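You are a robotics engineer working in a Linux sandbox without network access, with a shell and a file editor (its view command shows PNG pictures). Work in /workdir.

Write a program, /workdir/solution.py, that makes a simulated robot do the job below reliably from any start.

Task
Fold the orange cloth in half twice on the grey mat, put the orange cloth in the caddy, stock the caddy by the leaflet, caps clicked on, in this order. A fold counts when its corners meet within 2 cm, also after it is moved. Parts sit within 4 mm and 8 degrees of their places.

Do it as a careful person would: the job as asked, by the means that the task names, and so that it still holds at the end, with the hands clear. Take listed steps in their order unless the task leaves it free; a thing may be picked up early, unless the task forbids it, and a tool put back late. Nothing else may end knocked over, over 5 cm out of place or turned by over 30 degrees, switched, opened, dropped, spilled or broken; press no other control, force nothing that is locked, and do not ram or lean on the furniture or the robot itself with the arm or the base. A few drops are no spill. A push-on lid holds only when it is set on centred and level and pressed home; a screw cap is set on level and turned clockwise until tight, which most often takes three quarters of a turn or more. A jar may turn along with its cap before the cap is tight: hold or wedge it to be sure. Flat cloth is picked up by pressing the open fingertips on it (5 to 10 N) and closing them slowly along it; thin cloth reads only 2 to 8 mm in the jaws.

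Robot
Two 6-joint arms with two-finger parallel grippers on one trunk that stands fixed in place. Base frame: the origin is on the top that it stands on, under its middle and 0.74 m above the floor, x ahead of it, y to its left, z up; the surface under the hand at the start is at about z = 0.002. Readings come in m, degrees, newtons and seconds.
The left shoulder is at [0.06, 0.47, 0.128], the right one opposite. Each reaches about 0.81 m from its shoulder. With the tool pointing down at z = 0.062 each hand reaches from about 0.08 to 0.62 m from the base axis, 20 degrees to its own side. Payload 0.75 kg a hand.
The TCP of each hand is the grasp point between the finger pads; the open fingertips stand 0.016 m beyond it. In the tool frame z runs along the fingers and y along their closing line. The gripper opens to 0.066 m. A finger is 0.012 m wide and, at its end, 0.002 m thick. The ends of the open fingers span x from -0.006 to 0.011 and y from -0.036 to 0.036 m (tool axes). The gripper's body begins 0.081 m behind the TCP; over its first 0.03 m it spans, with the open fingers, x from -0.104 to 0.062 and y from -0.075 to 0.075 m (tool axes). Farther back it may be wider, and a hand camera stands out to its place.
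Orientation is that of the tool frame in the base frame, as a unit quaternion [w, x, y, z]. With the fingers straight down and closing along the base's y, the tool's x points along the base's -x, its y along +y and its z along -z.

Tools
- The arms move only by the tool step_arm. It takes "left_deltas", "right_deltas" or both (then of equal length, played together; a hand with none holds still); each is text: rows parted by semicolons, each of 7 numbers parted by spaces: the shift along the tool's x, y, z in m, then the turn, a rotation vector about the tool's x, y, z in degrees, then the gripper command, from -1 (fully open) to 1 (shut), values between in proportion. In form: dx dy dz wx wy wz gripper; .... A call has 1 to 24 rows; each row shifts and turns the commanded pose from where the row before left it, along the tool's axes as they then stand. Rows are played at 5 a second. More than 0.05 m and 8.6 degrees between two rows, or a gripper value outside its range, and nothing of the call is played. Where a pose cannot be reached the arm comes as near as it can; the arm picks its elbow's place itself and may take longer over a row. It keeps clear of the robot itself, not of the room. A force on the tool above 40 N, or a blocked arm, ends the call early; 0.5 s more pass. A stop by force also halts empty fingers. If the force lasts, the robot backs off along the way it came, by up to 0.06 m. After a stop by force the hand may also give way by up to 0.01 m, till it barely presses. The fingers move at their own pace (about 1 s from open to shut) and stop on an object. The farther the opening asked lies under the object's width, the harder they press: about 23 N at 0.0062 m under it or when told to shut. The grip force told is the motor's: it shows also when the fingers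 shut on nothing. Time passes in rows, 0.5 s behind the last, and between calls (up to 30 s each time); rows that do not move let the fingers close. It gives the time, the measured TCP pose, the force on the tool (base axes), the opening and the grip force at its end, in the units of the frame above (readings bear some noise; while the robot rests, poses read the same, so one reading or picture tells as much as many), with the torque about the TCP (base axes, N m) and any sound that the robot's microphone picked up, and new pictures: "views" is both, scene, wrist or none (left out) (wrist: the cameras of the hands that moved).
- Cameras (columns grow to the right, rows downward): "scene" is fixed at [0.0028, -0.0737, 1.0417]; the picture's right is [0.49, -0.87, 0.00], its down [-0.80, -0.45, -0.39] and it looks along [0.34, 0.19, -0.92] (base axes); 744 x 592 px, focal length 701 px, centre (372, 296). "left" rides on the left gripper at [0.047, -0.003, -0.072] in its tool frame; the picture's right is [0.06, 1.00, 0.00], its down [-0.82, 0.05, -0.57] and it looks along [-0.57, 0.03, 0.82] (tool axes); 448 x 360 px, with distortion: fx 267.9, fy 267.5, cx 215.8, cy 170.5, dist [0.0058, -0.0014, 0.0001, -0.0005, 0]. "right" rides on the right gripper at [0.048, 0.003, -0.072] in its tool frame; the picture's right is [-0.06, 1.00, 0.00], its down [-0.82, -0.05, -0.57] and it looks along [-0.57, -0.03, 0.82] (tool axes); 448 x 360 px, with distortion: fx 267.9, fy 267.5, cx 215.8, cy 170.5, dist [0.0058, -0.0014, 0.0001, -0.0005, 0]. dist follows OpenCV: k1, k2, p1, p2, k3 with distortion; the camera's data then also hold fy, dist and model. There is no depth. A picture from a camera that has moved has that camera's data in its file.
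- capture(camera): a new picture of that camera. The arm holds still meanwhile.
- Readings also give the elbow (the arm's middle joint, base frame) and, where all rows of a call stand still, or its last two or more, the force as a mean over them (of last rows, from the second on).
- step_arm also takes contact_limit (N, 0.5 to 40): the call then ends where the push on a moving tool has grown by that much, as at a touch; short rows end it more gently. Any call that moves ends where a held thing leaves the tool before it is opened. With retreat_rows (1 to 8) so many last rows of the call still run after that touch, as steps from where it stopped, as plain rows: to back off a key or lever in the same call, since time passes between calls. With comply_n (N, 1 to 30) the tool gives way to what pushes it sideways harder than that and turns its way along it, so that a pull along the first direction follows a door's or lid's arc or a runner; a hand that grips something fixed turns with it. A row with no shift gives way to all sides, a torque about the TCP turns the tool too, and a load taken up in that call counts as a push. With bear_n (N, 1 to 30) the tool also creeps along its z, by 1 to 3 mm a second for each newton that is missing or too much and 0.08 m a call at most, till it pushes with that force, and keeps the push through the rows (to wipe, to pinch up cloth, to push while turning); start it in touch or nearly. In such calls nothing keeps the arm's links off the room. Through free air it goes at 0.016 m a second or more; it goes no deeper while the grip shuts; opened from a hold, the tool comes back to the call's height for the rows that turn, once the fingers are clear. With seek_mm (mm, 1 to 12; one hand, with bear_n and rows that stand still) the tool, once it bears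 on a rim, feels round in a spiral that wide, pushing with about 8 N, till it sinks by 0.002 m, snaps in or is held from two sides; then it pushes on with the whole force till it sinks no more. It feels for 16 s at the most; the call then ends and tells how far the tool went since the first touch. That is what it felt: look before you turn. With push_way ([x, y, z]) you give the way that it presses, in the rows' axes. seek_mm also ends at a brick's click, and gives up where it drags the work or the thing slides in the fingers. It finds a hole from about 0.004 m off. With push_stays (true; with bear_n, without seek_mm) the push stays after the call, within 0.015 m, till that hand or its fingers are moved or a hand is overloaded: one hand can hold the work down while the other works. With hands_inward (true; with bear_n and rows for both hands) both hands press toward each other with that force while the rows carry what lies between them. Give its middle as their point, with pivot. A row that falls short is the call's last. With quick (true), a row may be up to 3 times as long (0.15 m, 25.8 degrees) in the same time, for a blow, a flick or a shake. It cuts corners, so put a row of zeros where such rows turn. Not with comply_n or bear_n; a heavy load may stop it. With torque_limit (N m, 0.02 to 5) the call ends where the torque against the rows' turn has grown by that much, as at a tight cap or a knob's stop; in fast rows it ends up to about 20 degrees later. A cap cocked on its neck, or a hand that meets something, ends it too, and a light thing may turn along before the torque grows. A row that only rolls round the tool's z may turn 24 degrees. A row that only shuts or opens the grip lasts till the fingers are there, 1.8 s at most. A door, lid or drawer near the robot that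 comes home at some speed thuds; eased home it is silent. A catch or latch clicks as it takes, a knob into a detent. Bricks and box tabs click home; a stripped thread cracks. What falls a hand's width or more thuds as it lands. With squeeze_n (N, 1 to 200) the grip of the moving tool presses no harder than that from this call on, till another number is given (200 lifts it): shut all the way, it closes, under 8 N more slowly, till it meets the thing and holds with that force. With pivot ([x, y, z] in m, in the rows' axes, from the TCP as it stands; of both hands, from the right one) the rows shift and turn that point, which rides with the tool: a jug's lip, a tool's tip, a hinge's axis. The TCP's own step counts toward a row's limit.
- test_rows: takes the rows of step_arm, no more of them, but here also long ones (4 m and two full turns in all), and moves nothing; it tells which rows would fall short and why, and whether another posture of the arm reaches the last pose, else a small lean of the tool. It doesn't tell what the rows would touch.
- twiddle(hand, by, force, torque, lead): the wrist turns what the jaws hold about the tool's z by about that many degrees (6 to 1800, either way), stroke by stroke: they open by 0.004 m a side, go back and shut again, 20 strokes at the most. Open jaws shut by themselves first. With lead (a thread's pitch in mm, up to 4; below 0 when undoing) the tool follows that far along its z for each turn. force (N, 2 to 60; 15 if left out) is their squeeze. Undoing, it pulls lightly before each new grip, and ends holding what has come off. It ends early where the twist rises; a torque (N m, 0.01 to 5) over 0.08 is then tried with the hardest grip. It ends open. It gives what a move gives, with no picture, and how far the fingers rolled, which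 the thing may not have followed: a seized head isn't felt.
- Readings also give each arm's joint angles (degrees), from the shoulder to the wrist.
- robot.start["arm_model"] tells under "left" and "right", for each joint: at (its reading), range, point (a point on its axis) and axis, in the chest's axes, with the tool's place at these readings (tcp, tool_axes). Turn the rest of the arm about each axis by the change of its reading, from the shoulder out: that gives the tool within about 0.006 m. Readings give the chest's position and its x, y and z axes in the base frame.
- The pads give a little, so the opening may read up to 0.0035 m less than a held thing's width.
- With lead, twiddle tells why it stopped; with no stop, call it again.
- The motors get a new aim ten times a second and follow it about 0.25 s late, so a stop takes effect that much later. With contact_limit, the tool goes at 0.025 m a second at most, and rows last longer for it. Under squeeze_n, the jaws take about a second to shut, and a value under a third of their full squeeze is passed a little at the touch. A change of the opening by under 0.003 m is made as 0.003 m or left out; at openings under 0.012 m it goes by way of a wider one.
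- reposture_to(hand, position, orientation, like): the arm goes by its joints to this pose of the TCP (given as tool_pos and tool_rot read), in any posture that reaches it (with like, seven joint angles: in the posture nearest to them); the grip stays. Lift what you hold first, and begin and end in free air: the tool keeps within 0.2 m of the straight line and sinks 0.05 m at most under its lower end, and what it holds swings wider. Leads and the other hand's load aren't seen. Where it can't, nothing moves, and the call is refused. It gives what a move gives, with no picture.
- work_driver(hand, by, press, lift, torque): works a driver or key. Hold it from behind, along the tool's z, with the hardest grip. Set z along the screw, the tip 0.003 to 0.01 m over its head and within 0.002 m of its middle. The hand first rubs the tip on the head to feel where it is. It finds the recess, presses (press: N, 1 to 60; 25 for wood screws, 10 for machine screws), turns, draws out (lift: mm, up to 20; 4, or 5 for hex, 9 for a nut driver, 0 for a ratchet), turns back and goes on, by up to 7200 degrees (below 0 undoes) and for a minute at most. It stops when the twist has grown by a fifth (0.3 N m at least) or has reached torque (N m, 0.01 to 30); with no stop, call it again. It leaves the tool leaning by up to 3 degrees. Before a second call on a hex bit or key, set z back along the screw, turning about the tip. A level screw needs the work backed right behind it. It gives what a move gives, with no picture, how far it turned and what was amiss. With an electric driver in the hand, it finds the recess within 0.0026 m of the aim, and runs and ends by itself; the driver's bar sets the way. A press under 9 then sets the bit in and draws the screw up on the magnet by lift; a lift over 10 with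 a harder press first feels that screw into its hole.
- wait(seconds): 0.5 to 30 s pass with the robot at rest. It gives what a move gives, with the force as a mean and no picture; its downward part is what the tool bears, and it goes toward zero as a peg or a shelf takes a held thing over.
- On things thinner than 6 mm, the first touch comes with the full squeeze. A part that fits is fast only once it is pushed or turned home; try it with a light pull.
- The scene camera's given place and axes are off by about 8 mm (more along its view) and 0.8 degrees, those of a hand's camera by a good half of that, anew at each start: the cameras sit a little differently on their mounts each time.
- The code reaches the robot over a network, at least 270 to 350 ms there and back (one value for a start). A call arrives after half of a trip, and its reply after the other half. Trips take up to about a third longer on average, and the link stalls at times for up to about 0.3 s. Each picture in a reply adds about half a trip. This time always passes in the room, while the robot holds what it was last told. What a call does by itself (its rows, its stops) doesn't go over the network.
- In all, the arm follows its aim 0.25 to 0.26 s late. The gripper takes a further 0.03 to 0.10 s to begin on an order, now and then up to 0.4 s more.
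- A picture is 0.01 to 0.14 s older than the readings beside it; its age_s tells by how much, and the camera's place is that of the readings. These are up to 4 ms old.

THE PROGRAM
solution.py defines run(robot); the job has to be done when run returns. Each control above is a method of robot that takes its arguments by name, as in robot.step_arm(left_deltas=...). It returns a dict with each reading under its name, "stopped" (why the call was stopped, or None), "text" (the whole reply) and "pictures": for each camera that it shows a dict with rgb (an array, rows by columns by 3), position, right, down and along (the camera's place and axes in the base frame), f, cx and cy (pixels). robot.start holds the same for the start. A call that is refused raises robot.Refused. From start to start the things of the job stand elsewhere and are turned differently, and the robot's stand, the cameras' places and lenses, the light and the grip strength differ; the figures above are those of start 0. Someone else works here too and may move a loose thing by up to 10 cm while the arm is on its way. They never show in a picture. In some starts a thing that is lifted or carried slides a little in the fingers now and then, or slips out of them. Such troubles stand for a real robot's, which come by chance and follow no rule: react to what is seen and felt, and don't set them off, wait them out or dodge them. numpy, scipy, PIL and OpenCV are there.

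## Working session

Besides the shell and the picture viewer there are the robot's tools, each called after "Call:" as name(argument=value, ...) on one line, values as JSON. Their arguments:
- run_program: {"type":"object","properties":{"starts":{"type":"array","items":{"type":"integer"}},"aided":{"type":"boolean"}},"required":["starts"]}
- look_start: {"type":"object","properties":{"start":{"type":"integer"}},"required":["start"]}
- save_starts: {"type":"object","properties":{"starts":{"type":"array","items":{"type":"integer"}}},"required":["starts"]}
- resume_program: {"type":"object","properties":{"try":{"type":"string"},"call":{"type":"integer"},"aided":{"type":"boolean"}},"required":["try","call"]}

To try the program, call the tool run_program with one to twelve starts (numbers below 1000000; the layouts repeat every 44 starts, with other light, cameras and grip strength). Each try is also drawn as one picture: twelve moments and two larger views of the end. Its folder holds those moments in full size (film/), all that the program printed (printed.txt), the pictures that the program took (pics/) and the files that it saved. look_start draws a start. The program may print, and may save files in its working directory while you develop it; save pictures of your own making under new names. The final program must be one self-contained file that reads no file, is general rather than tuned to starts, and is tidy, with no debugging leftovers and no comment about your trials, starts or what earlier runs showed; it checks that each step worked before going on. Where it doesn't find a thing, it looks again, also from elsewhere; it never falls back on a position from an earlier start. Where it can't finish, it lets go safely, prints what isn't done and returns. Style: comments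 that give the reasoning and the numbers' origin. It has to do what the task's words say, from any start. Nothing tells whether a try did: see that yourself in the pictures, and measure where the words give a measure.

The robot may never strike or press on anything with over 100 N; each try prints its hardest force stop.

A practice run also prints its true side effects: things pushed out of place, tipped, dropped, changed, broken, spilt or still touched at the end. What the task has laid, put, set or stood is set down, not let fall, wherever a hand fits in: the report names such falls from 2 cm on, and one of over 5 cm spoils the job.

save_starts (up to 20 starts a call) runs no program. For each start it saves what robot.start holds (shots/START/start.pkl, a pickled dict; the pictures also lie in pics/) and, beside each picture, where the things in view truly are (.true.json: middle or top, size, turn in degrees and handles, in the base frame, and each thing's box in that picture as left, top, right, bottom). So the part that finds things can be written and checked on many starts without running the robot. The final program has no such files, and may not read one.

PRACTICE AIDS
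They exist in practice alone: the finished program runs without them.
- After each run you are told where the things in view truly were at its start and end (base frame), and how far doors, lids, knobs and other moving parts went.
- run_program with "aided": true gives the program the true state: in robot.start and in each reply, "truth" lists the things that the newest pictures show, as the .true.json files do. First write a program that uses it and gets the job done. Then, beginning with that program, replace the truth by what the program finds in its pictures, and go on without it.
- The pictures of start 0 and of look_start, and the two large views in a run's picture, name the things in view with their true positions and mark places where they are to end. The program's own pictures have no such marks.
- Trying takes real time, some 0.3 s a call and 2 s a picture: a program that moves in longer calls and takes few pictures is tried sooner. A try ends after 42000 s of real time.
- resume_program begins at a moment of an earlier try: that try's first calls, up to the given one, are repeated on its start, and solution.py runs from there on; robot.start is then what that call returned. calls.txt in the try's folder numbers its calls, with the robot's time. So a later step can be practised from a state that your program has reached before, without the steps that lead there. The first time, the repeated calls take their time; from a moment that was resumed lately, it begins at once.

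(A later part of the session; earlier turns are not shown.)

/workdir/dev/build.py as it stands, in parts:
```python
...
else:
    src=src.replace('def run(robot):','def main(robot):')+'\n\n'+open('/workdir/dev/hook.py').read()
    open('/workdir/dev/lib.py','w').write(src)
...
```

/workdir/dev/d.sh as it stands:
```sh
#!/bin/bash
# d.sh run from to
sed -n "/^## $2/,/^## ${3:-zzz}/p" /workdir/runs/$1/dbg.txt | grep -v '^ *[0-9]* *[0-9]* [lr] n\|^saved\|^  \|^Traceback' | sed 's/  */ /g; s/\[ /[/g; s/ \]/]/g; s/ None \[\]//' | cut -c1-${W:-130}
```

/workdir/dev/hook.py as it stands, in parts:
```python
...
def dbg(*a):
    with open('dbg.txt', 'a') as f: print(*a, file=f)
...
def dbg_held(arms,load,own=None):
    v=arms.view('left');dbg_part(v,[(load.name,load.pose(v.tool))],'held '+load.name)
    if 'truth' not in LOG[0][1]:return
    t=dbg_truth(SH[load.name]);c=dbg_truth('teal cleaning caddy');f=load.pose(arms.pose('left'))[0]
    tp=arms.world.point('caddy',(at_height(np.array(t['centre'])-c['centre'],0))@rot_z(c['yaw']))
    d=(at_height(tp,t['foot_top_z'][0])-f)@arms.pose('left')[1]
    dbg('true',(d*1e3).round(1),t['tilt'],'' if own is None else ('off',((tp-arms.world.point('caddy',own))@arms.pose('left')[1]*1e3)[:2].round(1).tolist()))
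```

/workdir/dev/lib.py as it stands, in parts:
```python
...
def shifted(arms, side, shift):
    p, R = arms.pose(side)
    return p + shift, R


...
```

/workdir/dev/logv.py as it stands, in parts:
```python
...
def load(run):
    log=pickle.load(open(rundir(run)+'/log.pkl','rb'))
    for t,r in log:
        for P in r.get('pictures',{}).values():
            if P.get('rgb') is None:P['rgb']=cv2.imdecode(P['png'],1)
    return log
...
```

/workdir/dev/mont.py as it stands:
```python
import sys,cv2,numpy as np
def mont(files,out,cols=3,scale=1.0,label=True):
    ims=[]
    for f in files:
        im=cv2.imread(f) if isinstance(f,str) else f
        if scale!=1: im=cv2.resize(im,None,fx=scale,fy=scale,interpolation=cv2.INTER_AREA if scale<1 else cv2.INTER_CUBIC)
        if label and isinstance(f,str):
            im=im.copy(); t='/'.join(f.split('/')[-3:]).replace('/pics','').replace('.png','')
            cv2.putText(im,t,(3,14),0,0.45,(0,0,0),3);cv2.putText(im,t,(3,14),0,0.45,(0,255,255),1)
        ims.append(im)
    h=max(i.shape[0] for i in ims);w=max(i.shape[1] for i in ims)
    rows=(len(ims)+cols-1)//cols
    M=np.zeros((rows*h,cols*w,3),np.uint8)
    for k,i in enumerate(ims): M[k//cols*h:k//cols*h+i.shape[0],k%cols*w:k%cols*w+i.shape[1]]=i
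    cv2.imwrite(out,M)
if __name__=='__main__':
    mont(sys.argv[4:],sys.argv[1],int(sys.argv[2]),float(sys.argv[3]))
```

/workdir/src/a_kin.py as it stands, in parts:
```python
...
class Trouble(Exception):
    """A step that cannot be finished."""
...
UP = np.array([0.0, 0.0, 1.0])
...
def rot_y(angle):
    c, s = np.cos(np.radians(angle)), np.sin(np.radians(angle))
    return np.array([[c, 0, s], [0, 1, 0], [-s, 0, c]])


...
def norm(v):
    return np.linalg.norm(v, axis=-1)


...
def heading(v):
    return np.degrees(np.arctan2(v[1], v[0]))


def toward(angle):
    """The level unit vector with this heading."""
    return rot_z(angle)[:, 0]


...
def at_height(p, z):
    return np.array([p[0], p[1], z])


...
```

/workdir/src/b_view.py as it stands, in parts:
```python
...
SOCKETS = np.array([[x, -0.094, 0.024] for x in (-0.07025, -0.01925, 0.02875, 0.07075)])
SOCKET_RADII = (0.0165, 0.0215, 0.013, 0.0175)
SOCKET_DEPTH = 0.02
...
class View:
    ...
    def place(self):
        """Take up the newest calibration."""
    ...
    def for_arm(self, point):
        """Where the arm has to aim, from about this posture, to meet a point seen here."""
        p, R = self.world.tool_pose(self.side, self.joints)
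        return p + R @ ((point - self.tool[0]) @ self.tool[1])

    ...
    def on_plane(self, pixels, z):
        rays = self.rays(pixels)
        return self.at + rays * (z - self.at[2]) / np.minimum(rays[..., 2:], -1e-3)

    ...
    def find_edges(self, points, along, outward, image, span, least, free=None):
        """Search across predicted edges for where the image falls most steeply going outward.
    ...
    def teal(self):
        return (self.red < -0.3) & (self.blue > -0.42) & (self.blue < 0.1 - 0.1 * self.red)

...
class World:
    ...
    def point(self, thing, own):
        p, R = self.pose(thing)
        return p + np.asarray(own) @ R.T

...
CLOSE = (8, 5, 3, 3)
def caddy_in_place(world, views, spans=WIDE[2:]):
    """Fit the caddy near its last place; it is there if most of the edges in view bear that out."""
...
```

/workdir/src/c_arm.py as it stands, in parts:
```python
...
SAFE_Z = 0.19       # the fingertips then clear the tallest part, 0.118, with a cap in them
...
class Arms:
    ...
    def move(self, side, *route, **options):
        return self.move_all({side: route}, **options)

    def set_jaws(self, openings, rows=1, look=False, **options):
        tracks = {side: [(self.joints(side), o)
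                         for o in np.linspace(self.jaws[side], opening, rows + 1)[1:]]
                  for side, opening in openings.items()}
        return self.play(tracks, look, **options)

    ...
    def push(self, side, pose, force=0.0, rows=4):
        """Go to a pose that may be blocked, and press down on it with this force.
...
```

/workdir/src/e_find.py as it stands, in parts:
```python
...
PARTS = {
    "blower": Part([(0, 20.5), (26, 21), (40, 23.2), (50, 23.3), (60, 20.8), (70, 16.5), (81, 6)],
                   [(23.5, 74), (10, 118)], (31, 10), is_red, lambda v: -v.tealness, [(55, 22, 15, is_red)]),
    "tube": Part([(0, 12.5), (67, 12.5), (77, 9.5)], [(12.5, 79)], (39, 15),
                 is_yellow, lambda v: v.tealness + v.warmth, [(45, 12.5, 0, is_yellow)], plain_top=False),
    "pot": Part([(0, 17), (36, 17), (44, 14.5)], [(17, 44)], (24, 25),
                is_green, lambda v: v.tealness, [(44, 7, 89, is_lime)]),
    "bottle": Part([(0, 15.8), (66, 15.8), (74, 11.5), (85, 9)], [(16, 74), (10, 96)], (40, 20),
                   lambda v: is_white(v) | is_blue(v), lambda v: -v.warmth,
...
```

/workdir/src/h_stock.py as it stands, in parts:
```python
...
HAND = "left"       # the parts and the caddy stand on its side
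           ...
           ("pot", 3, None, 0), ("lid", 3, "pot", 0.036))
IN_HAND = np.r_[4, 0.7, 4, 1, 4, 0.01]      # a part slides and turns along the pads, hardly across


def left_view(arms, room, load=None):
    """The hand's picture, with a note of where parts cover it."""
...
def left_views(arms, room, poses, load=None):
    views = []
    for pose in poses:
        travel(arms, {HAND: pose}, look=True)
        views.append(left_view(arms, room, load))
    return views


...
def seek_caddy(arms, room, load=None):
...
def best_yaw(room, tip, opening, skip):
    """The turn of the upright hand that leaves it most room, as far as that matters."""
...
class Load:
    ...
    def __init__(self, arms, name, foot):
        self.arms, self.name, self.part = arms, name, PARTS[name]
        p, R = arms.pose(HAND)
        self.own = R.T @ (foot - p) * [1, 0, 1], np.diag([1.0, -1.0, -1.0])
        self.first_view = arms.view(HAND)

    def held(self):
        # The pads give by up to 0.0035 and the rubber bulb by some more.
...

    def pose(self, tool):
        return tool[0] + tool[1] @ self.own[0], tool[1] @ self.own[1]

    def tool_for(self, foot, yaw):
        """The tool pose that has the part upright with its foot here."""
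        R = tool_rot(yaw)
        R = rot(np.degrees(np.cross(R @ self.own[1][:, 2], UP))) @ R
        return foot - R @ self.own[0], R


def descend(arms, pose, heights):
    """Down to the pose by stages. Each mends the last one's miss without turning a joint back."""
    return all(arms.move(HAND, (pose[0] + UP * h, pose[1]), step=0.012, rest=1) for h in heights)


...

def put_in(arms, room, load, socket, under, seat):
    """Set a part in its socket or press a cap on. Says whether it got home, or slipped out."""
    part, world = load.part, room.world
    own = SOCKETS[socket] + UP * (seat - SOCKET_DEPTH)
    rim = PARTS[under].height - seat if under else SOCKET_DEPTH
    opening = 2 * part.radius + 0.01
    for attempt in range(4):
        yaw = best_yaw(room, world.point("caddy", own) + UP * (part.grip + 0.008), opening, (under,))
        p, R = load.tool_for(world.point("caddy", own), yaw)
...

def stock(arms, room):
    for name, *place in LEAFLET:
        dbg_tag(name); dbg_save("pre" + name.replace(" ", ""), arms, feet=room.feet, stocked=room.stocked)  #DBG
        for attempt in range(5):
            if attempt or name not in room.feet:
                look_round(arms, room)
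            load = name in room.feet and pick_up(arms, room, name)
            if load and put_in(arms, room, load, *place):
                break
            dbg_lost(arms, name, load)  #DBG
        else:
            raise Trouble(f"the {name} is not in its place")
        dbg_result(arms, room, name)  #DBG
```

```bash
cd /workdir; cat dev/replay.py; ls runs/024_start0/dbg | head -40; bash dev/d.sh 024_start0 'bottle' 'blue' | head -40
```

```text
import sys;sys.path.insert(0,'/workdir/dev')
from lib import *
import lib
from logv import load,rundir
from mont import mont
lib.dbg_move=lambda *a:None
lib.dbg=lambda *a:print(*a)
class Replay:
    Refused=Exception
    def __init__(s,run):
        s.log=load(run);s.start=s.log[0][1];s.i=0
    def __getattr__(s,n):
        def f(**k):
            s.i+=1;return s.log[s.i][1]
        return f
def draw(v,things=('mat','caddy'),scale=1):
    im=cv2.resize(np.ascontiguousarray(v.rgb[...,::-1]),None,fx=scale,fy=scale,interpolation=cv2.INTER_CUBIC)
    w=v.world
    for t,es in(('mat',[MAT_EDGES]),('caddy',[CADDY_EDGES,RIM_EDGES])):
        if t not in things or t not in w.rough:continue
        for e in es:
            P=w.point(t,e.at)
            for p in v.pixels(P)[v.depth(P)>.02]:
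                cv2.circle(im,tuple(np.clip((p+.5)*scale-.5,-1e4,1e4).round().astype(int).tolist()),1,(0,0,255),-1)
    return im
def offline_survey(run,last=None):
    log=load(run);w=World()
    allv=[]
    for i,(t,r) in enumerate(log):
        if i==0 or (t not in('','survey')):continue
        if last and i>last:break
        allv+=[View(r,s,w) for s in SHOULDER if s in r.get('pictures',{})]
    views=allv[:12]
    for side in SHOULDER:
        own = [view for view in views if view.side == side]
        w.mounts[side] = (np.mean([v.given_mount[0] for v in own], 0),Rotation.from_matrix([v.given_mount[1] for v in own]).mean().as_matrix())
        w.learn_cast(own)
    w.adjust(views, ("fingers",), WIDE)
    w.put("mat", *find_rectangle(views, View.grey, MAT_HALF, MAT_TOP))
    assert find_caddy(w, [view for view in views if view.side == "left"], ("mat",))
    w.adjust(views, ("mat", "caddy"), WIDE, keep=False)
    for v in allv:v.balance()
    w.adjust(allv, ("mat", "caddy"), WIDE)
    return log,w,allv
043_P_overbottle.jpg
044_P_overbottle.jpg
047_P_heldbottle.jpg
048_P_heldbottle.jpg
052_P_heldbottle.jpg
054_P_heldbottle.jpg
058_P_heldbottle.jpg
060_P_heldbottle.jpg
064_P_heldbottle.jpg
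066_P_heldbottle.jpg
070_P_heldbottle.jpg
## bottle
caddy [-0.3 -0.1 -0.1] [[315, 322], [404, 407]]
found {'blower': [492, 312], 'tube': [178, 90], 'pot': [301, 298], 'lid': [197, 377], 'blue cap': [367, 419], 'black cap': [272, 4
see bottle [3.6 -0.8 -0.] 0.95
see bottle [-0.9 0.9 0.1] 0.94
grip bottle 0.0303 17.8 [1.6 -0. 55.]
true [1.8 0.8 -0.] 0 
true [1.2 -0.5 0.7] 0 
caddy [0.2 0.5 0.1] [[30, 30], [26, 28]]
caddy [-0.2 -0.4 -0.] [[33, 41], [13, 14]]
at bottle [0.1 -0.7 23.1] [1.2, -1.3, 1.5] 0
true [2. 0.2 -0.3] 0 ('off', [1.2, -0.2])
at bottle [1.6 -4.2 17.9] [0.7, -1.4, 10.1] 0
true [-0.2 -0.2 1.9] 7 
caddy [0.2 0.6 0.1] [[29, 29], [17, 24]]
caddy [-0.5 -0.4 -0.1] [[30, 39], [14, 19]]
at bottle [0.6 -0.1 22.4] [0.7, -0.1, 2.0] 0
true [1.2 0.1 1.2] 6 ('off', [0.5, 0.5])
at bottle [2.9 -3. 17.1] [3.6, -2.0, 10.6] 0
true [0.2 -0.4 2.1] 11 
caddy [0.2 0.5 0.1] [[29, 29], [10, 25]]
caddy [-0.3 -0.6 -0.] [[31, 41], [7, 19]]
at bottle [-0.3 -0.2 22.6] [0.8, -1.1, 1.2] 0
true [0.6 -0.6 2.5] 11 ('off', [0.5, -0.9])
at bottle [2.2 -2.3 16.7] [0.0, -0.5, 8.4] 0
true [-0.2 -0.4 3.] 14 
caddy [0.2 0.6 -0.] [[29, 29], [10, 24]]
caddy [-0.2 -0.5 0.1] [[25, 39], [7, 19]]
at bottle [0.8 0.5 22.9] [1.0, -0.5, 1.9] 0
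true [0.9 -0.5 2.6] 13 ('off', [0.5, 0.5])
at bottle [1.7 -1.9 17.] [0.6, -1.2, 9.5] 0
<run_path>.Trouble: the bottle does not go in
```

```bash
cd /workdir; cat > dev/q2.py <<'E'
import sys;sys.path.insert(0,'/workdir/dev')
from logv import load
import cv2,numpy as np
ims=[]
for a in sys.argv[1:]:
    r,i=a.split(':');log=load(r);im=log[int(i)][1]['pictures']['left']['rgb'][...,::-1]
    ims.append(cv2.resize(im[20:220,140:300],None,fx=2,fy=2,interpolation=cv2.INTER_CUBIC))
cv2.imwrite('dev/v/a.png',np.hstack(ims))
E
grep -n "^ *5[0-3] " runs/024_start0/dbg.txt | cut -c1-150; ls runs/024_start1/dbg | grep held | tr '\n' ' '; python dev/q2.py 024_start0:52
```

```text
74: 50  164 l n2 [0.3184 0.2228 0.0715] e [ 1.4  0.9 -1.   0.  -0.2  0.1] F [0.5, -0.8, 2.2] op 0.0303 18.6  
75: 51  165 l n2 [0.3169 0.2213 0.0667] e [-0.2 -0.6  0.1 -0.1 -0.3 -0.3] F [1.2, -1.3, 1.5] op 0.0303 17.7  
78: 53  168 l n5 [0.3184 0.2182 0.0614] e [ 1.3 -3.5  5.9 -0.8 -0.4 -0.2] F [0.7, -1.4, 10.1] op 0.0303 17.4  
035_P_heldbottle.jpg 036_P_heldbottle.jpg 040_P_heldbottle.jpg 051_P_heldbluecap.jpg 052_P_heldbluecap.jpg 056_P_heldbluecap.jpg 069_P_heldblower.jpg 070_P_heldblower.jpg 074_P_heldblower.jpg 085_P_heldtube.jpg 086_P_heldtube.jpg 090_P_heldtube.jpg 101_P_heldblackcap.jpg 102_P_heldblackcap.jpg 106_P_heldblackcap.jpg 118_P_heldpot.jpg 119_P_heldpot.jpg 123_P_heldpot.jpg 134_P_heldlid.jpg 135_P_heldlid.jpg 139_P_heldlid.jpg 
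```

```bash
cd /workdir; sed -i 's/im\[20:220,140:300\]/im[40:220,160:290]/' dev/q2.py; python dev/q2.py 024_start0:52 024_start1:40 024_start1:74 024_start1:90 024_start1:123
```

```text
(no output)
```

View /workdir/dev/v/a.png

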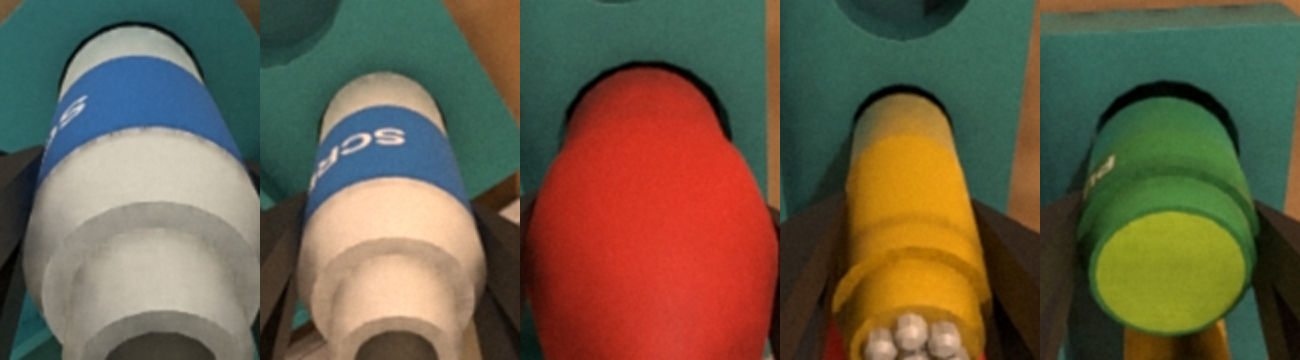

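```bash
cd /workdir; bash dev/d.sh 024_start11 'black' 'pot' | head -24; for s in 1 4 10; do bash dev/d.sh 024_start$s 'black' 'pot' | grep '^at\|off' | cut -c1-70; done
```

```text
## black cap
see black cap [-0.7 -0.4 -0.] 0.92
see black cap [-1.4 1. -0.3] 0.8
grip black cap 0.0238 33.1 [2.9 0. 18.8]
true [1.4 0.8 -0.] 0 
true [2.2 -0.5 0.6] 1 
caddy [0.9 -1.1 0.1] [[12, 12], [2, 2]]
caddy [0. -0.5 -0.1] [[8, 8], [0, 0]]
at black cap [0.1 -0.2 14.3] [0.4, -1.0, 2.1] 1
true [0.1 -0.1 0.9] 0 ('off', [0.4, 0.0])
at black cap [0.6 -0.2 7.9] [-0.4, 0.0, 4.9] 1
at black cap [0.8 -2.6 6.8] [-1.4, 0.8, 21.1] 1
at black cap [0.6 -2.6 6.4] [-1.3, 0.7, 26.6] 1
at black cap [0.2 -1.5 4.7] [-0.1, 0.3, 30.1] 1
at black cap [-3.5 0.5 -4.7] [0.0, 0.3, 26.4] 1
true [0.6 0.8 -6.8] 13 
caddy [-0. 0. 0.] [[12, 12], [2, 2]]
caddy [0.1 -0.1 -0.1] [[7, 8], [0, 0]]
at black cap [-0.1 -0.9 14.5] [0.1, -1.0, 2.9] 1
true [0.9 1.3 -5.8] 13 ('off', [0.2, 1.0])
at black cap [-0.5 -0. 4.1] [-2.1, 2.4, 0.6] 1
at black cap [-0.5 1.2 -3.4] [1.2, -1.0, 6.4] 1
at black cap [-0.8 1.3 -4.2] [0.2, -0.8, 14.8] 1
at black cap [-2.3 1.5 -4.7] [0.1, 1.1, 20.4] 1
at black cap [-0.5 0.5 13.9] [1.1, 0.1, 3.4] 1
true [0.1 -1.5 0.4] 0 ('off', [0.8, -1.0])
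at black cap [1.6 -0.3 8.5] [0.3, 0.0, 9.0] 1
at black cap [3.6 -2. 6.8] [2.0, -0.4, 21.9] 1
at black cap [-1.3 -0.6 -3.] [1.1, -1.3, 14.8] 2
at black cap [-0.3 0.6 14.5] [-0.2, -0.5, 1.9] 1
true [0.7 0.1 1.] 0 ('off', [1.5, -0.1])
at black cap [-0.8 -0.5 6.5] [0.1, -0.6, 2.2] 1
at black cap [-0.5 -0.8 0.1] [1.5, -1.6, 16.8] 1
at black cap [-0.6 -0.6 -0.] [-0.6, 0.0, 20.0] 1
at black cap [-1.3 -0. -2.4] [0.6, -1.4, 25.6] 2
at black cap [-0.6 1. 12.4] [-0.7, 1.4, 1.0] 1
true [-0.4 0.5 1.8] 1 ('off', [0.3, -0.5])
at black cap [0.2 -0.6 7.5] [0.4, -0.9, 2.1] 1
at black cap [-0.1 -0. 1.] [-0.5, 0.0, 13.5] 1
at black cap [-0.1 0.1 -0.2] [-0.8, 0.2, 18.8] 2
```

```bash
cd /workdir; python - <<'E'
import re
s=open('src/h_stock.py').read()
a=s.index('def put_in(');b=s.index('def stock(')
new='''def arc_middle(view, centre, radius, image):
    """The middle of a level circle, from the falling edge along its side toward the camera, or None."""
    outward = np.array([toward(heading(view.at - centre) + a) for a in range(-64, 65, 8)])
    for span in (7, 4, 3):
        points = centre + radius * outward
        i, found, _ = view.find_edges(points, np.cross(UP, outward), outward, image, span, 0.25)
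        if len(i) < 11:
            return None
        beyond = norm(view.on_plane(found, centre[2]) - centre) - radius
        fit = optimize.least_squares(lambda shift: outward[i, :2] @ shift - beyond, [0, 0], loss="cauchy", f_scale=3e-4)
        centre = centre + [*fit.x, 0]
    return centre


def take_aim(arms, room, load, own, rim, skip):
    """Bring a part over its place. Gives that place as the arm has to aim at it and the hand's yaw."""
    world, part = room.world, load.part
    for _ in range(3):
        yaw = best_yaw(room, world.point("caddy", own) + UP * (part.grip + 0.008), 2 * part.radius + 0.01, skip)
        p, R = load.tool_for(world.point("caddy", own), yaw)
        view, = left_views(arms, room, [(at_height(p, SAFE_Z), R)], load)
        load.check()
        if caddy_in_place(world, [view]):
            break
        seek_caddy(arms, room, load)
    else:
        raise Trouble("the caddy does not stay in its place")
    p, R = load.tool_for(world.point("caddy", own), yaw)
    arms.move(HAND, (at_height(p, SAFE_Z), R), (p + UP * (rim + 0.018), R), look=True)
    load.check()
    view = left_view(arms, room, load)
    caddy_in_place(world, [view], CLOSE)
    return view.for_arm(world.point("caddy", own)), yaw


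def set_in(arms, room, load, socket, aim, yaw):
    """One try at lowering a part into its socket, which leaves it half a mm of play all round."""
    # Held a little back, the foot leaves a dark gap to the socket's rim that shows where both are.
    for back in (0.002, 0.005):
        p, R = load.tool_for(aim - toward(yaw) * back, yaw)
        arms.move(HAND, (p + UP * (SOCKET_DEPTH + 0.012), R), (p + UP * (SOCKET_DEPTH + 0.006), R), step=0.006, look=True)
        load.check()
        view = arms.view(HAND)
        mouth, foot = room.world.point("caddy", SOCKETS[socket]), load.pose(view.tool)[0]
        level = np.exp(view.light)
        level /= np.median(level[view.teal()])
        seen = arc_middle(view, mouth, SOCKET_RADII[socket], -level), arc_middle(view, foot, load.part.profile[0, 1], level)
        dbg("gap", [None if a is None else ((a - b) @ R * 1e3)[:2].round(1).tolist() for a, b in zip(seen, (mouth, foot))]); dbg_held(arms, load, SOCKETS[socket])  #DBG
        if all(middle is not None for middle in seen):
            aim = view.for_arm(seen[0] - UP * SOCKET_DEPTH)
            load.mend(view.tool, seen[1])
            break
    p, R = load.tool_for(aim, yaw)
    arms.move(HAND, (p + UP * (SOCKET_DEPTH + 0.003), R), rest=1)
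    dbg_at(arms, load, aim); dbg_held(arms, load, SOCKETS[socket])  #DBG
    arms.move(HAND, (p + UP * (SOCKET_DEPTH - 0.008), R), step=0.0015, contact_limit=4)
    dbg_at(arms, load, aim)  #DBG
    if load.height_over(aim) < SOCKET_DEPTH - 0.005:
        arms.push(HAND, (p, R), 3)
    dbg_at(arms, load, aim)  #DBG
    # A part that has slid down between the fingers meets the floor that much sooner.
    return load.height_over(aim) < 0.008


def press_on(arms, load, aim, yaw, rim, firmest):
    """One try at pressing a cap home, which is heard as a snap."""
    p, R = load.tool_for(aim, yaw)
    descend(arms, (p, R), (rim + 0.009, rim + 0.003))
    dbg_at(arms, load, aim); dbg_held(arms, load, load.arms.world.own("caddy", aim))  #DBG
    snaps = arms.snaps
    arms.push(HAND, (p + UP * 0.006, R), rows=2 + int(rim / 0.005))
    dbg_at(arms, load, aim)  #DBG
    for force in (8, 13, 18, 23, 28, 33):
        short = load.height_over(aim)
        if arms.snaps > snaps or (short > 0.004 and force > firmest):
            break
        arms.push(HAND, (p + UP * short, R), force, 2)
        dbg_at(arms, load, aim, force)  #DBG
    return arms.snaps > snaps


def put_in(arms, room, load, socket, under, seat):
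    """Set a part in its socket or press a cap on. Says whether it got home."""
    part = load.part
    own = SOCKETS[socket] + UP * (seat - SOCKET_DEPTH)
    rim = PARTS[under].height - seat if under else SOCKET_DEPTH
    for attempt in range(4):
        aim, yaw = take_aim(arms, room, load, own, rim, (under,))
        home = press_on(arms, load, aim, yaw, rim, 18 + 3 * attempt) if under else set_in(arms, room, load, socket, aim, yaw)
        arms.push(HAND, arms.pose(HAND), rows=2)
        if home:
            arms.set_jaws({HAND: 2 * part.radius + 0.01}, rows=2)
            room.stocked[load.name] = own
        arms.move(HAND, shifted(arms, HAND, UP * (part.height - part.grip + 0.02)), step=0.012)
        if home:
            return True
    return False


'''
s=s[:a]+new+s[b:]
s=s.replace('''            if load and put_in(arms, room, load, *place):
                break
''','''            try:
                if load and put_in(arms, room, load, *place):
                    break
                if load:
                    raise Trouble(f"the {name} does not go in")
            except Slipped:
                pass
''')
s=s.replace('''IN_HAND = np.r_[4, 0.7, 4, 1, 4, 0.01]      # a part slides and turns along the pads, hardly across
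''','''PADS = np.array([0.0, 0.0, 0.009])    # where the pads meet a part, in the tool frame


class Slipped(Exception):
    """What the hand held has left it."""
''')
s=s.replace('''        self.first_view = arms.view(HAND)
''','')
s=s.replace('''    def pose(self, tool):
        return tool[0] + tool[1] @ self.own[0], tool[1] @ self.own[1]
''','''    def check(self):
        if not self.held():
            raise Slipped

    def pose(self, tool):
        return tool[0] + tool[1] @ self.own[0], tool[1] @ self.own[1]

    def height_over(self, place):
        return self.pose(self.arms.pose(HAND))[0][2] - place[2]

    def mend(self, tool, foot):
        """Take up where the foot was seen. The grasp explains 2 mm; for more it has swung on the pads."""
        own = (foot - tool[0]) @ tool[1]
        swing = own[0] - np.clip(own[0], self.grasped - 0.002, self.grasped + 0.002)
        self.own = own, rot_y(np.degrees(swing / (own - PADS)[2])) @ np.diag([1.0, -1.0, -1.0])
''')
s=s.replace('''np.diag([1.0, -1.0, -1.0])

    def held''','''np.diag([1.0, -1.0, -1.0])
        self.grasped = self.own[0][0]

    def held''')
open('src/h_stock.py','w').write(s)
s=open('src/e_find.py').read()
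s=s.replace("(39, 15)","(39, 200)").replace("(24, 25)","(24, 200)").replace("(40, 20),","(40, 200),")
open('src/e_find.py','w').write(s)
open('dev/hook.py','a').write('''def dbg_at(arms,load,aim,f=''):
    dbg("at",f,((load.pose(arms.pose(HAND))[0]-aim)@arms.pose(HAND)[1]*[1e3,1e3,-1e3]).round(1),arms.reply["left_contact_force"][2],(arms.reply["stopped"] or "")[:12],arms.snaps)
''')
E
sed -n 1,20p src/a_kin.py; sed -n 40,47p src/a_kin.py; sed -n 84,92p src/a_kin.py; grep -n "def shifted" -A4 src/*.py
```

```text
"""Fold a cloth twice, lay it in the caddy and stock the caddy as its leaflet shows.

Lengths are in m and angles in degrees. Poses are (position, rotation matrix) in the base frame.
"""
import itertools

import cv2
import numpy as np
from scipy import ndimage
from scipy.optimize import least_squares
from scipy.spatial.transform import Rotation


class Trouble(Exception):
    """A step that cannot be finished."""


# ---------------------------------------------------------------------------------------------
# Geometry and kinematics
# ---------------------------------------------------------------------------------------------

def rot_y(angle):
    c, s = np.cos(np.radians(angle)), np.sin(np.radians(angle))
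    return np.array([[c, 0, s], [0, 1, 0], [-s, 0, c]])


def rot_z(angle):
    c, s = np.cos(np.radians(angle)), np.sin(np.radians(angle))

def tool_rot(yaw, lean=0.0, bank=0.0):
    """Fingers down with the camera looking along yaw; lean swings the tips forward along yaw.

    The closing line stays level, so that both fingertips meet a flat top together, unless bank
    swings the tips to the left.
    """
    return rot_z(yaw) @ rot([bank, 0, 0]) @ rot_y(-lean) @ FINGERS_DOWN

src/g_cloth.py:22:def shifted(arms, side, shift):
src/g_cloth.py-23-    p, R = arms.pose(side)
src/g_cloth.py-24-    return p + shift, R
src/g_cloth.py-25-
src/g_cloth.py-26-
```

Call:
run_program(starts=[0,11,2,3,6,12], aided=true)

```text
start 0: the program ran to its end; ended at 396 s after 183 calls; force stops 0; side effects: none; picture: runs/025_start0/film.png
truly, at the start (base frame, m): orange cloth middle [0.381, -0.173, 0.019], its own corners [[0.276, -0.209, 0.003], [0.348, -0.218, 0.003], [0.462, -0.253, 0.005], [0.412, -0.032, 0.004]], 42% lying open; grey mat top [0.375, -0.195, 0.002], turned -90.0 degrees; caddy top [0.446, 0.15, 0.004], turned -90.0 degrees; white spray bottle middle [0.246, 0.084, 0.048], turned -31.0 degrees; red air blower middle [0.496, 0.309, 0.059], turned -15.0 degrees; yellow swab tube middle [0.184, 0.092, 0.039], turned -4.0 degrees; green putty pot middle [0.306, 0.296, 0.022], turned 154.0 degrees; blue bottle cap middle [0.372, 0.416, 0.015], turned -125.0 degrees; black tube cap middle [0.277, 0.429, 0.009], turned 158.0 degrees; green pot lid middle [0.203, 0.375, 0.008], turned 68.0 degrees; teal cleaning caddy middle [0.415, 0.15, 0.017], turned -90.0 degrees; leaflet middle [0.644, 0.235, 0.133], turned -90.0 degrees
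truly, at the end (base frame, m): orange cloth middle [0.381, -0.173, 0.019], its own corners [[0.276, -0.209, 0.003], [0.348, -0.218, 0.003], [0.462, -0.253, 0.005], [0.412, -0.032, 0.004]], 42% lying open; grey mat top [0.375, -0.195, 0.002], turned -90.0 degrees; white spray bottle middle [0.319, 0.223, 0.052], turned -29.0 degrees; red air blower middle [0.319, 0.172, 0.063], turned -35.0 degrees; yellow swab tube middle [0.319, 0.124, 0.043], turned -7.0 degrees; green putty pot middle [0.319, 0.081, 0.026], turned 35.0 degrees; blue bottle cap middle [0.319, 0.223, 0.091], turned -152.0 degrees; black tube cap middle [0.319, 0.124, 0.081], turned 83.0 degrees; green pot lid middle [0.319, 0.081, 0.048], turned 29.0 degrees; teal cleaning caddy middle [0.414, 0.151, 0.017], turned -90.0 degrees; yellow data lead middle [0.33, -0.503, 0.002]; red data lead middle [0.233, -0.503, 0.002]; yellow data plug middle [0.306, -0.595, 0.004], turned 90.0 degrees; blue data lead middle [0.427, -0.503, 0.002]; yellow data plug middle [0.354, -0.595, 0.004], turned 90.0 degrees; blue data plug middle [0.403, -0.595, 0.004], turned 90.0 degrees

start 11: the program ran to its end; ended at 435 s after 202 calls; force stops 0; side effects: none; picture: runs/025_start11/film.png
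truly, at the start (base frame, m): orange cloth middle [0.409, -0.131, 0.02], its own corners [[0.308, -0.095, 0.003], [0.364, -0.154, 0.003], [0.497, -0.215, 0.004], [0.466, -0.018, 0.004]], 35% lying open; grey mat top [0.375, -0.145, 0.002], turned -90.0 degrees; caddy top [0.446, 0.2, 0.004], turned -90.0 degrees; white spray bottle middle [0.214, 0.332, 0.048], turned -147.0 degrees; red air blower middle [0.145, 0.156, 0.059], turned -89.0 degrees; yellow swab tube middle [0.223, 0.4, 0.039], turned -37.0 degrees; green putty pot middle [0.228, 0.173, 0.022], turned 97.0 degrees; blue bottle cap middle [0.42, 0.369, 0.015], turned -100.0 degrees; black tube cap middle [0.226, 0.266, 0.009], turned -104.0 degrees; green pot lid middle [0.218, 0.099, 0.008], turned 111.0 degrees; teal cleaning caddy middle [0.415, 0.2, 0.017], turned -90.0 degrees; leaflet middle [0.644, 0.285, 0.133], turned -90.0 degrees
truly, at the end (base frame, m): orange cloth middle [0.409, -0.131, 0.02], its own corners [[0.308, -0.095, 0.003], [0.364, -0.154, 0.003], [0.497, -0.215, 0.004], [0.466, -0.018, 0.004]], 35% lying open; grey mat top [0.375, -0.145, 0.002], turned -90.0 degrees; white spray bottle middle [0.32, 0.272, 0.052], turned -132.0 degrees; red air blower middle [0.32, 0.221, 0.063], turned -67.0 degrees; yellow swab tube middle [0.321, 0.171, 0.043], turned 81.0 degrees; green putty pot middle [0.32, 0.13, 0.026], turned 53.0 degrees; blue bottle cap middle [0.32, 0.272, 0.091], turned -116.0 degrees; black tube cap middle [0.321, 0.171, 0.081], turned -34.0 degrees; green pot lid middle [0.32, 0.13, 0.048], turned 60.0 degrees; teal cleaning caddy middle [0.415, 0.2, 0.017], turned -90.0 degrees; yellow data lead middle [0.33, -0.453, 0.002]; red data lead middle [0.233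, -0.453, 0.002]; yellow data plug middle [0.306, -0.545, 0.004], turned 90.0 degrees; red data plug middle [0.257, -0.545, 0.004], turned 90.0 degrees; yellow data plug middle [0.354, -0.545, 0.004], turned 90.0 degrees; blue data lead middle [0.427, -0.453, 0.002]

start 2: the program ran to its end; ended at 383 s after 171 calls; force stops 0; side effects: none; picture: runs/025_start2/film.png
truly, at the start (base frame, m): orange cloth middle [0.379, -0.15, 0.021], its own corners [[0.29, -0.101, 0.022], [0.33, -0.17, 0.003], [0.401, -0.257, 0.003], [0.48, -0.06, 0.021]], 28% lying open; grey mat top [0.375, -0.145, 0.002], turned -90.0 degrees; caddy top [0.424, 0.152, 0.005], turned -180.0 degrees; white spray bottle middle [0.282, 0.415, 0.048], turned -4.0 degrees; red air blower middle [0.268, 0.318, 0.059], turned -8.0 degrees; yellow swab tube middle [0.219, 0.145, 0.039], turned -26.0 degrees; green putty pot middle [0.115, 0.179, 0.022], turned -58.0 degrees; blue bottle cap middle [0.449, 0.357, 0.015], turned -175.0 degrees; black tube cap middle [0.487, 0.46, 0.009], turned 41.0 degrees; green pot lid middle [0.197, 0.28, 0.008], turned 8.0 degrees; teal cleaning caddy middle [0.424, 0.183, 0.018], turned -180.0 degrees; leaflet middle [0.643, 0.285, 0.133], turned -90.0 degrees
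truly, at the end (base frame, m): orange cloth middle [0.379, -0.15, 0.021], its own corners [[0.29, -0.101, 0.022], [0.33, -0.17, 0.003], [0.401, -0.257, 0.003], [0.48, -0.06, 0.021]], 28% lying open; grey mat top [0.375, -0.145, 0.002], turned -90.0 degrees; caddy top [0.423, 0.153, 0.005], turned -179.0 degrees; white spray bottle middle [0.492, 0.279, 0.052], turned -34.0 degrees; red air blower middle [0.44, 0.28, 0.063], turned 11.0 degrees; yellow swab tube middle [0.392, 0.279, 0.043], turned 42.0 degrees; green putty pot middle [0.352, 0.278, 0.026], turned 10.0 degrees; blue bottle cap middle [0.492, 0.28, 0.091], turned 88.0 degrees; black tube cap middle [0.392, 0.279, 0.081], turned 82.0 degrees; green pot lid middle [0.352, 0.278, 0.048], turned 60.0 degrees; teal cleaning caddy middle [0.423, 0.184, 0.018], turned -179.0 degrees; yellow data lead middle [0.33, -0.453, 0.002]; red data lead middle [0.233, -0.453, 0.002]; leaflet middle [0.643, 0.285, 0.133], turned -90.0 degrees; yellow data plug middle [0.306, -0.545, 0.004], turned 90.0 degrees; yellow data plug middle [0.354, -0.545, 0.004], turned 90.0 degrees

start 3: the program ran to its end; ended at 412 s after 203 calls; force stops 0; side effects: none; picture: runs/025_start3/film.png
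truly, at the start (base frame, m): orange cloth middle [0.403, -0.126, 0.019], its own corners [[0.294, -0.099, 0.003], [0.356, -0.157, 0.003], [0.468, -0.224, 0.005], [0.468, -0.012, 0.004]], 37% lying open; grey mat top [0.375, -0.145, 0.002], turned -90.0 degrees; caddy top [0.446, 0.2, 0.004], turned -90.0 degrees; white spray bottle middle [0.4, 0.433, 0.048], turned 146.0 degrees; red air blower middle [0.142, 0.165, 0.059], turned -32.0 degrees; yellow swab tube middle [0.227, 0.153, 0.039], turned -153.0 degrees; green putty pot middle [0.025, 0.302, 0.022], turned -145.0 degrees; blue bottle cap middle [0.314, 0.337, 0.015], turned 52.0 degrees; black tube cap middle [0.206, 0.402, 0.009], turned -45.0 degrees; green pot lid middle [0.246, 0.295, 0.008], turned -62.0 degrees; teal cleaning caddy middle [0.415, 0.2, 0.017], turned -90.0 degrees; leaflet middle [0.644, 0.285, 0.133], turned -90.0 degrees
truly, at the end (base frame, m): orange cloth middle [0.403, -0.126, 0.019], its own corners [[0.294, -0.099, 0.003], [0.356, -0.157, 0.003], [0.468, -0.224, 0.005], [0.468, -0.012, 0.004]], 37% lying open; grey mat top [0.375, -0.145, 0.002], turned -90.0 degrees; white spray bottle middle [0.319, 0.273, 0.052], turned 116.0 degrees; red air blower middle [0.319, 0.221, 0.063], turned -31.0 degrees; green putty pot middle [0.319, 0.132, 0.026], turned -108.0 degrees; blue bottle cap middle [0.319, 0.273, 0.091], turned -50.0 degrees; black tube cap middle [0.32, 0.173, 0.081], turned -110.0 degrees; green pot lid middle [0.319, 0.132, 0.048], turned 22.0 degrees; teal cleaning caddy middle [0.414, 0.201, 0.017], turned -90.0 degrees; yellow data lead middle [0.33, -0.453, 0.002]; red data lead middle [0.233, -0.453, 0.002]; yellow data plug middle [0.306, -0.545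, 0.004], turned 90.0 degrees; red data plug middle [0.257, -0.545, 0.004], turned 90.0 degrees; yellow data plug middle [0.354, -0.545, 0.004], turned 90.0 degrees; blue data lead middle [0.427, -0.453, 0.002]; blue data plug middle [0.403, -0.545, 0.004], turned 90.0 degrees

start 6: the program ran to its end; ended at 388 s after 173 calls; force stops 0; side effects: none; picture: runs/025_start6/film.png
truly, at the start (base frame, m): orange cloth middle [0.42, -0.181, 0.022], its own corners [[0.317, -0.161, 0.005], [0.371, -0.217, 0.003], [0.516, -0.263, 0.003], [0.473, -0.078, 0.012]], 29% lying open; grey mat top [0.375, -0.145, 0.002], turned -90.0 degrees; caddy top [0.446, 0.2, 0.004], turned -90.0 degrees; white spray bottle middle [0.336, 0.458, 0.048], turned -20.0 degrees; red air blower middle [0.099, 0.003, 0.059], turned 16.0 degrees; yellow swab tube middle [0.244, 0.17, 0.039], turned -6.0 degrees; green putty pot middle [0.26, 0.397, 0.022], turned -80.0 degrees; blue bottle cap middle [0.395, 0.348, 0.015], turned -147.0 degrees; black tube cap middle [0.32, 0.375, 0.009], turned 156.0 degrees; green pot lid middle [0.157, 0.254, 0.008], turned 107.0 degrees; teal cleaning caddy middle [0.415, 0.2, 0.017], turned -90.0 degrees; leaflet middle [0.644, 0.285, 0.133], turned -90.0 degrees
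truly, at the end (base frame, m): orange cloth middle [0.42, -0.181, 0.022], its own corners [[0.317, -0.161, 0.005], [0.371, -0.217, 0.003], [0.516, -0.263, 0.003], [0.473, -0.078, 0.012]], 29% lying open; grey mat top [0.375, -0.145, 0.002], turned -90.0 degrees; caddy top [0.445, 0.2, 0.004], turned -90.0 degrees; white spray bottle middle [0.32, 0.271, 0.052], turned -57.0 degrees; red air blower middle [0.319, 0.221, 0.063], turned -3.0 degrees; yellow swab tube middle [0.319, 0.171, 0.043], turned -175.0 degrees; green putty pot middle [0.319, 0.13, 0.026], turned -121.0 degrees; blue bottle cap middle [0.32, 0.271, 0.091], turned -106.0 degrees; black tube cap middle [0.319, 0.171, 0.081], turned 117.0 degrees; green pot lid middle [0.319, 0.13, 0.048], turned 85.0 degrees; teal cleaning caddy middle [0.414, 0.2, 0.017], turned -90.0 degrees; yellow data lead middle [0.33, -0.453, 0.002]; red data lead middle [0.233, -0.453, 0.002]; yellow data plug middle [0.306, -0.545, 0.004], turned 90.0 degrees; red data plug middle [0.257, -0.545, 0.004], turned 90.0 degrees; yellow data plug middle [0.354, -0.545, 0.004], turned 90.0 degrees

start 12: the program ran to its end; ended at 352 s after 163 calls; force stops 0; side effects: none; picture: runs/025_start12/film.png
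truly, at the start (base frame, m): orange cloth middle [0.424, -0.208, 0.021], its own corners [[0.34, -0.151, 0.019], [0.372, -0.226, 0.003], [0.445, -0.31, 0.004], [0.482, -0.122, 0.003]], 26% lying open; grey mat top [0.375, -0.145, 0.002], turned -90.0 degrees; caddy top [0.446, 0.2, 0.004], turned -90.0 degrees; white spray bottle middle [0.34, 0.369, 0.048], turned -8.0 degrees; red air blower middle [0.231, 0.41, 0.059], turned -104.0 degrees; yellow swab tube middle [0.161, 0.14, 0.039], turned 145.0 degrees; green putty pot middle [0.129, 0.253, 0.022], turned -52.0 degrees; blue bottle cap middle [0.439, 0.373, 0.015], turned -76.0 degrees; black tube cap middle [0.331, 0.432, 0.009], turned 43.0 degrees; green pot lid middle [0.438, 0.433, 0.008], turned 174.0 degrees; blue data lead middle [0.427, -0.453, 0.002]; yellow data lead middle [0.33, -0.453, 0.002]; blue data plug middle [0.403, -0.545, 0.004], turned 90.0 degrees; yellow data plug middle [0.354, -0.545, 0.004], turned 90.0 degrees; blue data plug middle [0.451, -0.545, 0.004], turned 90.0 degrees; teal cleaning caddy middle [0.415, 0.2, 0.017], turned -90.0 degrees
truly, at the end (base frame, m): orange cloth middle [0.424, -0.208, 0.021], its own corners [[0.34, -0.151, 0.019], [0.372, -0.226, 0.003], [0.445, -0.31, 0.004], [0.482, -0.122, 0.003]], 26% lying open; grey mat top [0.375, -0.145, 0.002], turned -90.0 degrees; caddy top [0.446, 0.201, 0.004], turned -90.0 degrees; white spray bottle middle [0.321, 0.272, 0.052], turned -27.0 degrees; red air blower middle [0.319, 0.222, 0.063], turned -140.0 degrees; yellow swab tube middle [0.321, 0.172, 0.043], turned -46.0 degrees; green putty pot middle [0.321, 0.129, 0.026], turned -43.0 degrees; blue bottle cap middle [0.321, 0.272, 0.091],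 turned -72.0 degrees; black tube cap middle [0.321, 0.172, 0.081], turned -34.0 degrees; green pot lid middle [0.321, 0.129, 0.048], turned 95.0 degrees; teal cleaning caddy middle [0.415, 0.201, 0.017], turned -90.0 degrees; yellow data lead middle [0.33, -0.453, 0.002]; red data lead middle [0.233, -0.453, 0.002]; yellow data plug middle [0.306, -0.545, 0.004], turned 90.0 degrees; red data plug middle [0.257, -0.545, 0.004], turned 90.0 degrees; yellow data plug middle [0.354, -0.545, 0.004], turned 90.0 degrees
```

```bash
cd /workdir; for s in 0 11 2 3 6 12; do echo -n "$s: "; grep -h "^## LOST\|^gap\|^at\|^## [a-z]" runs/025_start$s/dbg.txt | awk '/^## [a-z]/{if(n)printf "%s:%d ",n,c; n=$2; c=0} /^## LOST/{printf "LOST "} /^gap|^at 8 /{c++} END{print n":"c}'; done; grep -h '^gap' runs/025*/dbg.txt | cut -c5- | tr '\n' ' ' | sed 's/, /,/g'; echo; grep -h -A0 "off'" runs/025*/dbg.txt | wc -l; bash dev/d.sh 025_start11 'black' 'pot' | grep '^at\|LOST' | cut -c1-60 | tr '\n' '|'; echo;  bash dev/d.sh 025_start3 'bottle' 'blue' | grep '^at\|LOST\|off' | cut -c1-60 | tr '\n' '|'
```

```text
0: bottle:1 blue:1 blower:1 tube:1 black:1 pot:1 lid:3
11: bottle:1 blue:1 blower:1 tube:2 black:3 pot:1 LOST lid:2
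2: bottle:1 blue:1 blower:1 tube:1 black:1 LOST pot:1 lid:2
3: bottle:1 blue:2 blower:1 tube:4 black:1 pot:2 lid:3
6: bottle:1 blue:1 blower:1 tube:3 black:1 pot:1 lid:2
12: bottle:1 blue:1 blower:1 tube:2 black:2 pot:1 lid:1
[[0.1,-0.5],[0.7,-0.1]] [[0.4,-0.3],[-0.2,1.1]] [[0.3,-0.4],[-1.1,0.1]] [[0.8,0.2],[-0.3,0.0]] [[0.4,-0.4],[0.5,-0.2]] [[0.3,-0.5],[-0.3,0.7]] [[0.8,0.7],[-1.4,0.0]] [[0.6,0.6],[-0.0,0.0]] [[0.2,0.1],[0.1,-0.1]] [[-0.2,0.1],[0.5,0.2]] [[-0.1,-0.3],[-1.8,0.8]] [None,[0.0,0.3]] [[0.7,0.3],[0.1,0.1]] [[0.7,0.3],[-0.2,-0.1]] [[0.9,-0.2],[0.9,0.2]] [[0.4,0.4],[-1.0,-0.4]] [[0.7,0.1],[-0.4,0.2]] [[0.5,0.0],[-0.8,0.1]] [[0.1,-0.1],[1.5,-0.1]] [[0.4,-0.4],[0.4,0.3]] [None,[0.5,0.0]] [[0.6,0.4],[0.4,-0.0]] [None,[-0.0,0.1]] [None,[-0.0,0.0]] [[0.8,0.2],[-0.4,0.2]] [[0.7,0.4],[-0.0,-0.1]] [[-0.1,0.2],[0.7,-0.2]] [[-0.1,-0.2],[-0.7,-0.3]] [None,[0.0,0.3]] [[0.7,0.4],[0.1,0.2]] [[0.6,0.1],[0.0,-0.0]] [[0.2,0.1],[-0.5,-0.1]] 
177
at [0.4 1. 13.5] 2.3 1|at [-1.5 -0.3 9.] 10.1 1|at 8 [-1. -0.8 8.7] 10.5 1|at 13 [-0.8 -1.3 8.5] 16.8 1|at 18 [-1.2 -1.8 8.2] 19.9 1|at [-0.7 -0.6 14.3] 2.5 1|at [-2. 0.4 8.4] 10.6 1|at 8 [-1.2 -0.3 8.1] 15.4 1|at 13 [-0.3 -0.9 7.8] 19.2 1|at 18 [-0.4 -1.8 7.5] 21.5 1|at [0.3 0.2 13.8] 2.3 1|at [-0.2 0. 6.] 2.2 1|at 8 [2.4 -1.1 0.9] 5.6 1|at 13 [0.6 -0.4 -0.7] 18.6 2|
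true [1.3 -0.2 1.8] 1 ('off', [-1.1, 0.2])|at [-0.2 0.2 22.2] 0.4 0|true [-0.1 -0.4 0.9] 0 ('off', [-0.2, -0.3])|at [0.1 -0.5 13.1] 2.2 0|at [1.6 -0.8 0.4] 8.2 0|
```

```bash
cd /workdir; f(){ bash dev/d.sh $1 "$2" "$3" | grep '^at\|LOST\|off' | sed "s/^true.*off', /off/" | cut -c1-50 | tr '\n' '|'; echo; echo; }; f 025_start3 tube black; f 025_start6 tube black; f 025_start0 lid zzz; f 025_start3 lid zzz; f 025_start3 pot lid; grep -h -A1 LOST runs/025*/dbg.txt | cut -c1-200
```

```text
off[0.3, 1.0])|off[-4.6, -0.2])|at [-0.7 1.8 22.7] -0.3 1|off[1.3, 2.1])|at [-0.4 -0.9 15.7] -1.6 stopped in r 1|at [-0.4 -0.9 15.7] -1.6 stopped in r 1|off[-0.7, 0.1])|off[-3.6, -0.3])|at [-1.1 0.4 23.3] 0.8 1|off[0.4, 0.2])|at [0.9 -0.8 11.6] 2.0 1|at [-1.2 1.1 -0.8] 2.5 1|

off[-0.7, 0.1])|off[-3.5, -0.2])|at [-1. 0.3 22.2] 1.4 1|off[1.4, 0.0])|at [1.7 -1.1 18.5] 3.0 stopped in r 1|at [1.7 -1.1 18.5] 3.0 stopped in r 1|off[-0.6, -0.1])|at [-0.8 0.9 21.7] 1.6 1|off[1.4, -0.1])|at [0. -1.1 10.9] 2.1 1|at [-0.2 1.4 -0.5] 2.3 1|

at [0.4 0.5 10.1] 2.0 2|off[0.1, 1.1])|at [-0.1 0.5 5.8] 6.3 2|at 8 [-0.6 0.3 5.5] 15.0 2|at 13 [-0.6 0.1 5.1] 17.3 2|at 18 [0.1 0.1 4.2] 19.2 2|at [0.4 -0.4 12.] 2.6 2|off[0.5, 0.1])|at [0.2 1. 5.8] 2.9 2|at 8 [0.1 1.1 4.6] 15.0 2|at 13 [0.2 1.1 4.5] 19.9 2|at 18 [0.2 1.1 4.1] 23.6 2|at [-0.2 0.4 11.2] 2.2 2|off[0.5, 1.1])|at [0.8 -0.2 4.7] 2.1 2|at 8 [-0.2 -0.4 4.] 14.5 2|at 13 [-0.4 -0.8 3.6] 18.5 2|at 18 [2.4 -2. -6.3] 12.6 3|

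at [1.4 1.2 10.6] 1.7 2|off[0.3, 1.1])|at [-0.3 0.4 7.1] 4.3 2|at 8 [-0.2 0.2 6.5] 15.3 2|at 13 [-0.1 0.3 5.8] 17.3 2|at 18 [0.1 0.2 5.6] 21.3 2|at [0.3 0.1 11.4] 2.4 2|off[-0.5, 0.8])|at [-0.2 0.1 5.7] 4.9 2|at 8 [-0.6 0.2 5.6] 15.4 2|at 13 [-0.5 0.1 5.6] 18.4 2|at 18 [-0.1 0. 5.4] 22.3 2|at [-1.1 -0.1 10.2] 2.8 2|off[-1.3, -0.3])|at [1.1 -1.3 4.] 1.8 2|at 8 [2.1 -1.1 -0.7] 8.0 2|at 13 [1.8 -0.6 -1.4] 17.1 2|at 18 [1.3 -0.7 -2.1] 23.7 3|

off[-2.8, -1.6])|at [-1.3 -0.8 23.8] -2.1 2|off[-0.7, -1.6])|at [1.5 -0.6 17.1] -1.0 stopped in r 2|at [1.5 -0.6 17.1] -1.0 stopped in r 2|off[-0.9, 0.7])|at [-0.1 1.4 22.2] -0.7 2|off[0.9, 1.6])|at [-0.2 -0.3 11.8] 2.6 2|at [1. -0.7 -1.5] 5.0 2|

## LOST lid pick None
{'name': 'green pot lid', 'centre': [0.223, 0.156, 0.008], 'size': [0.036, 0.036, 0.015], 'yaw': 112.0, 'tilt': 0, 'foot_top_z': [0.0, 0.015]}
--
## LOST pot pick None
{'name': 'green putty pot', 'centre': [0.116, 0.273, 0.022], 'size': [0.034, 0.034, 0.044], 'yaw': -62.0, 'tilt': 0, 'foot_top_z': [0.0, 0.044]}
```

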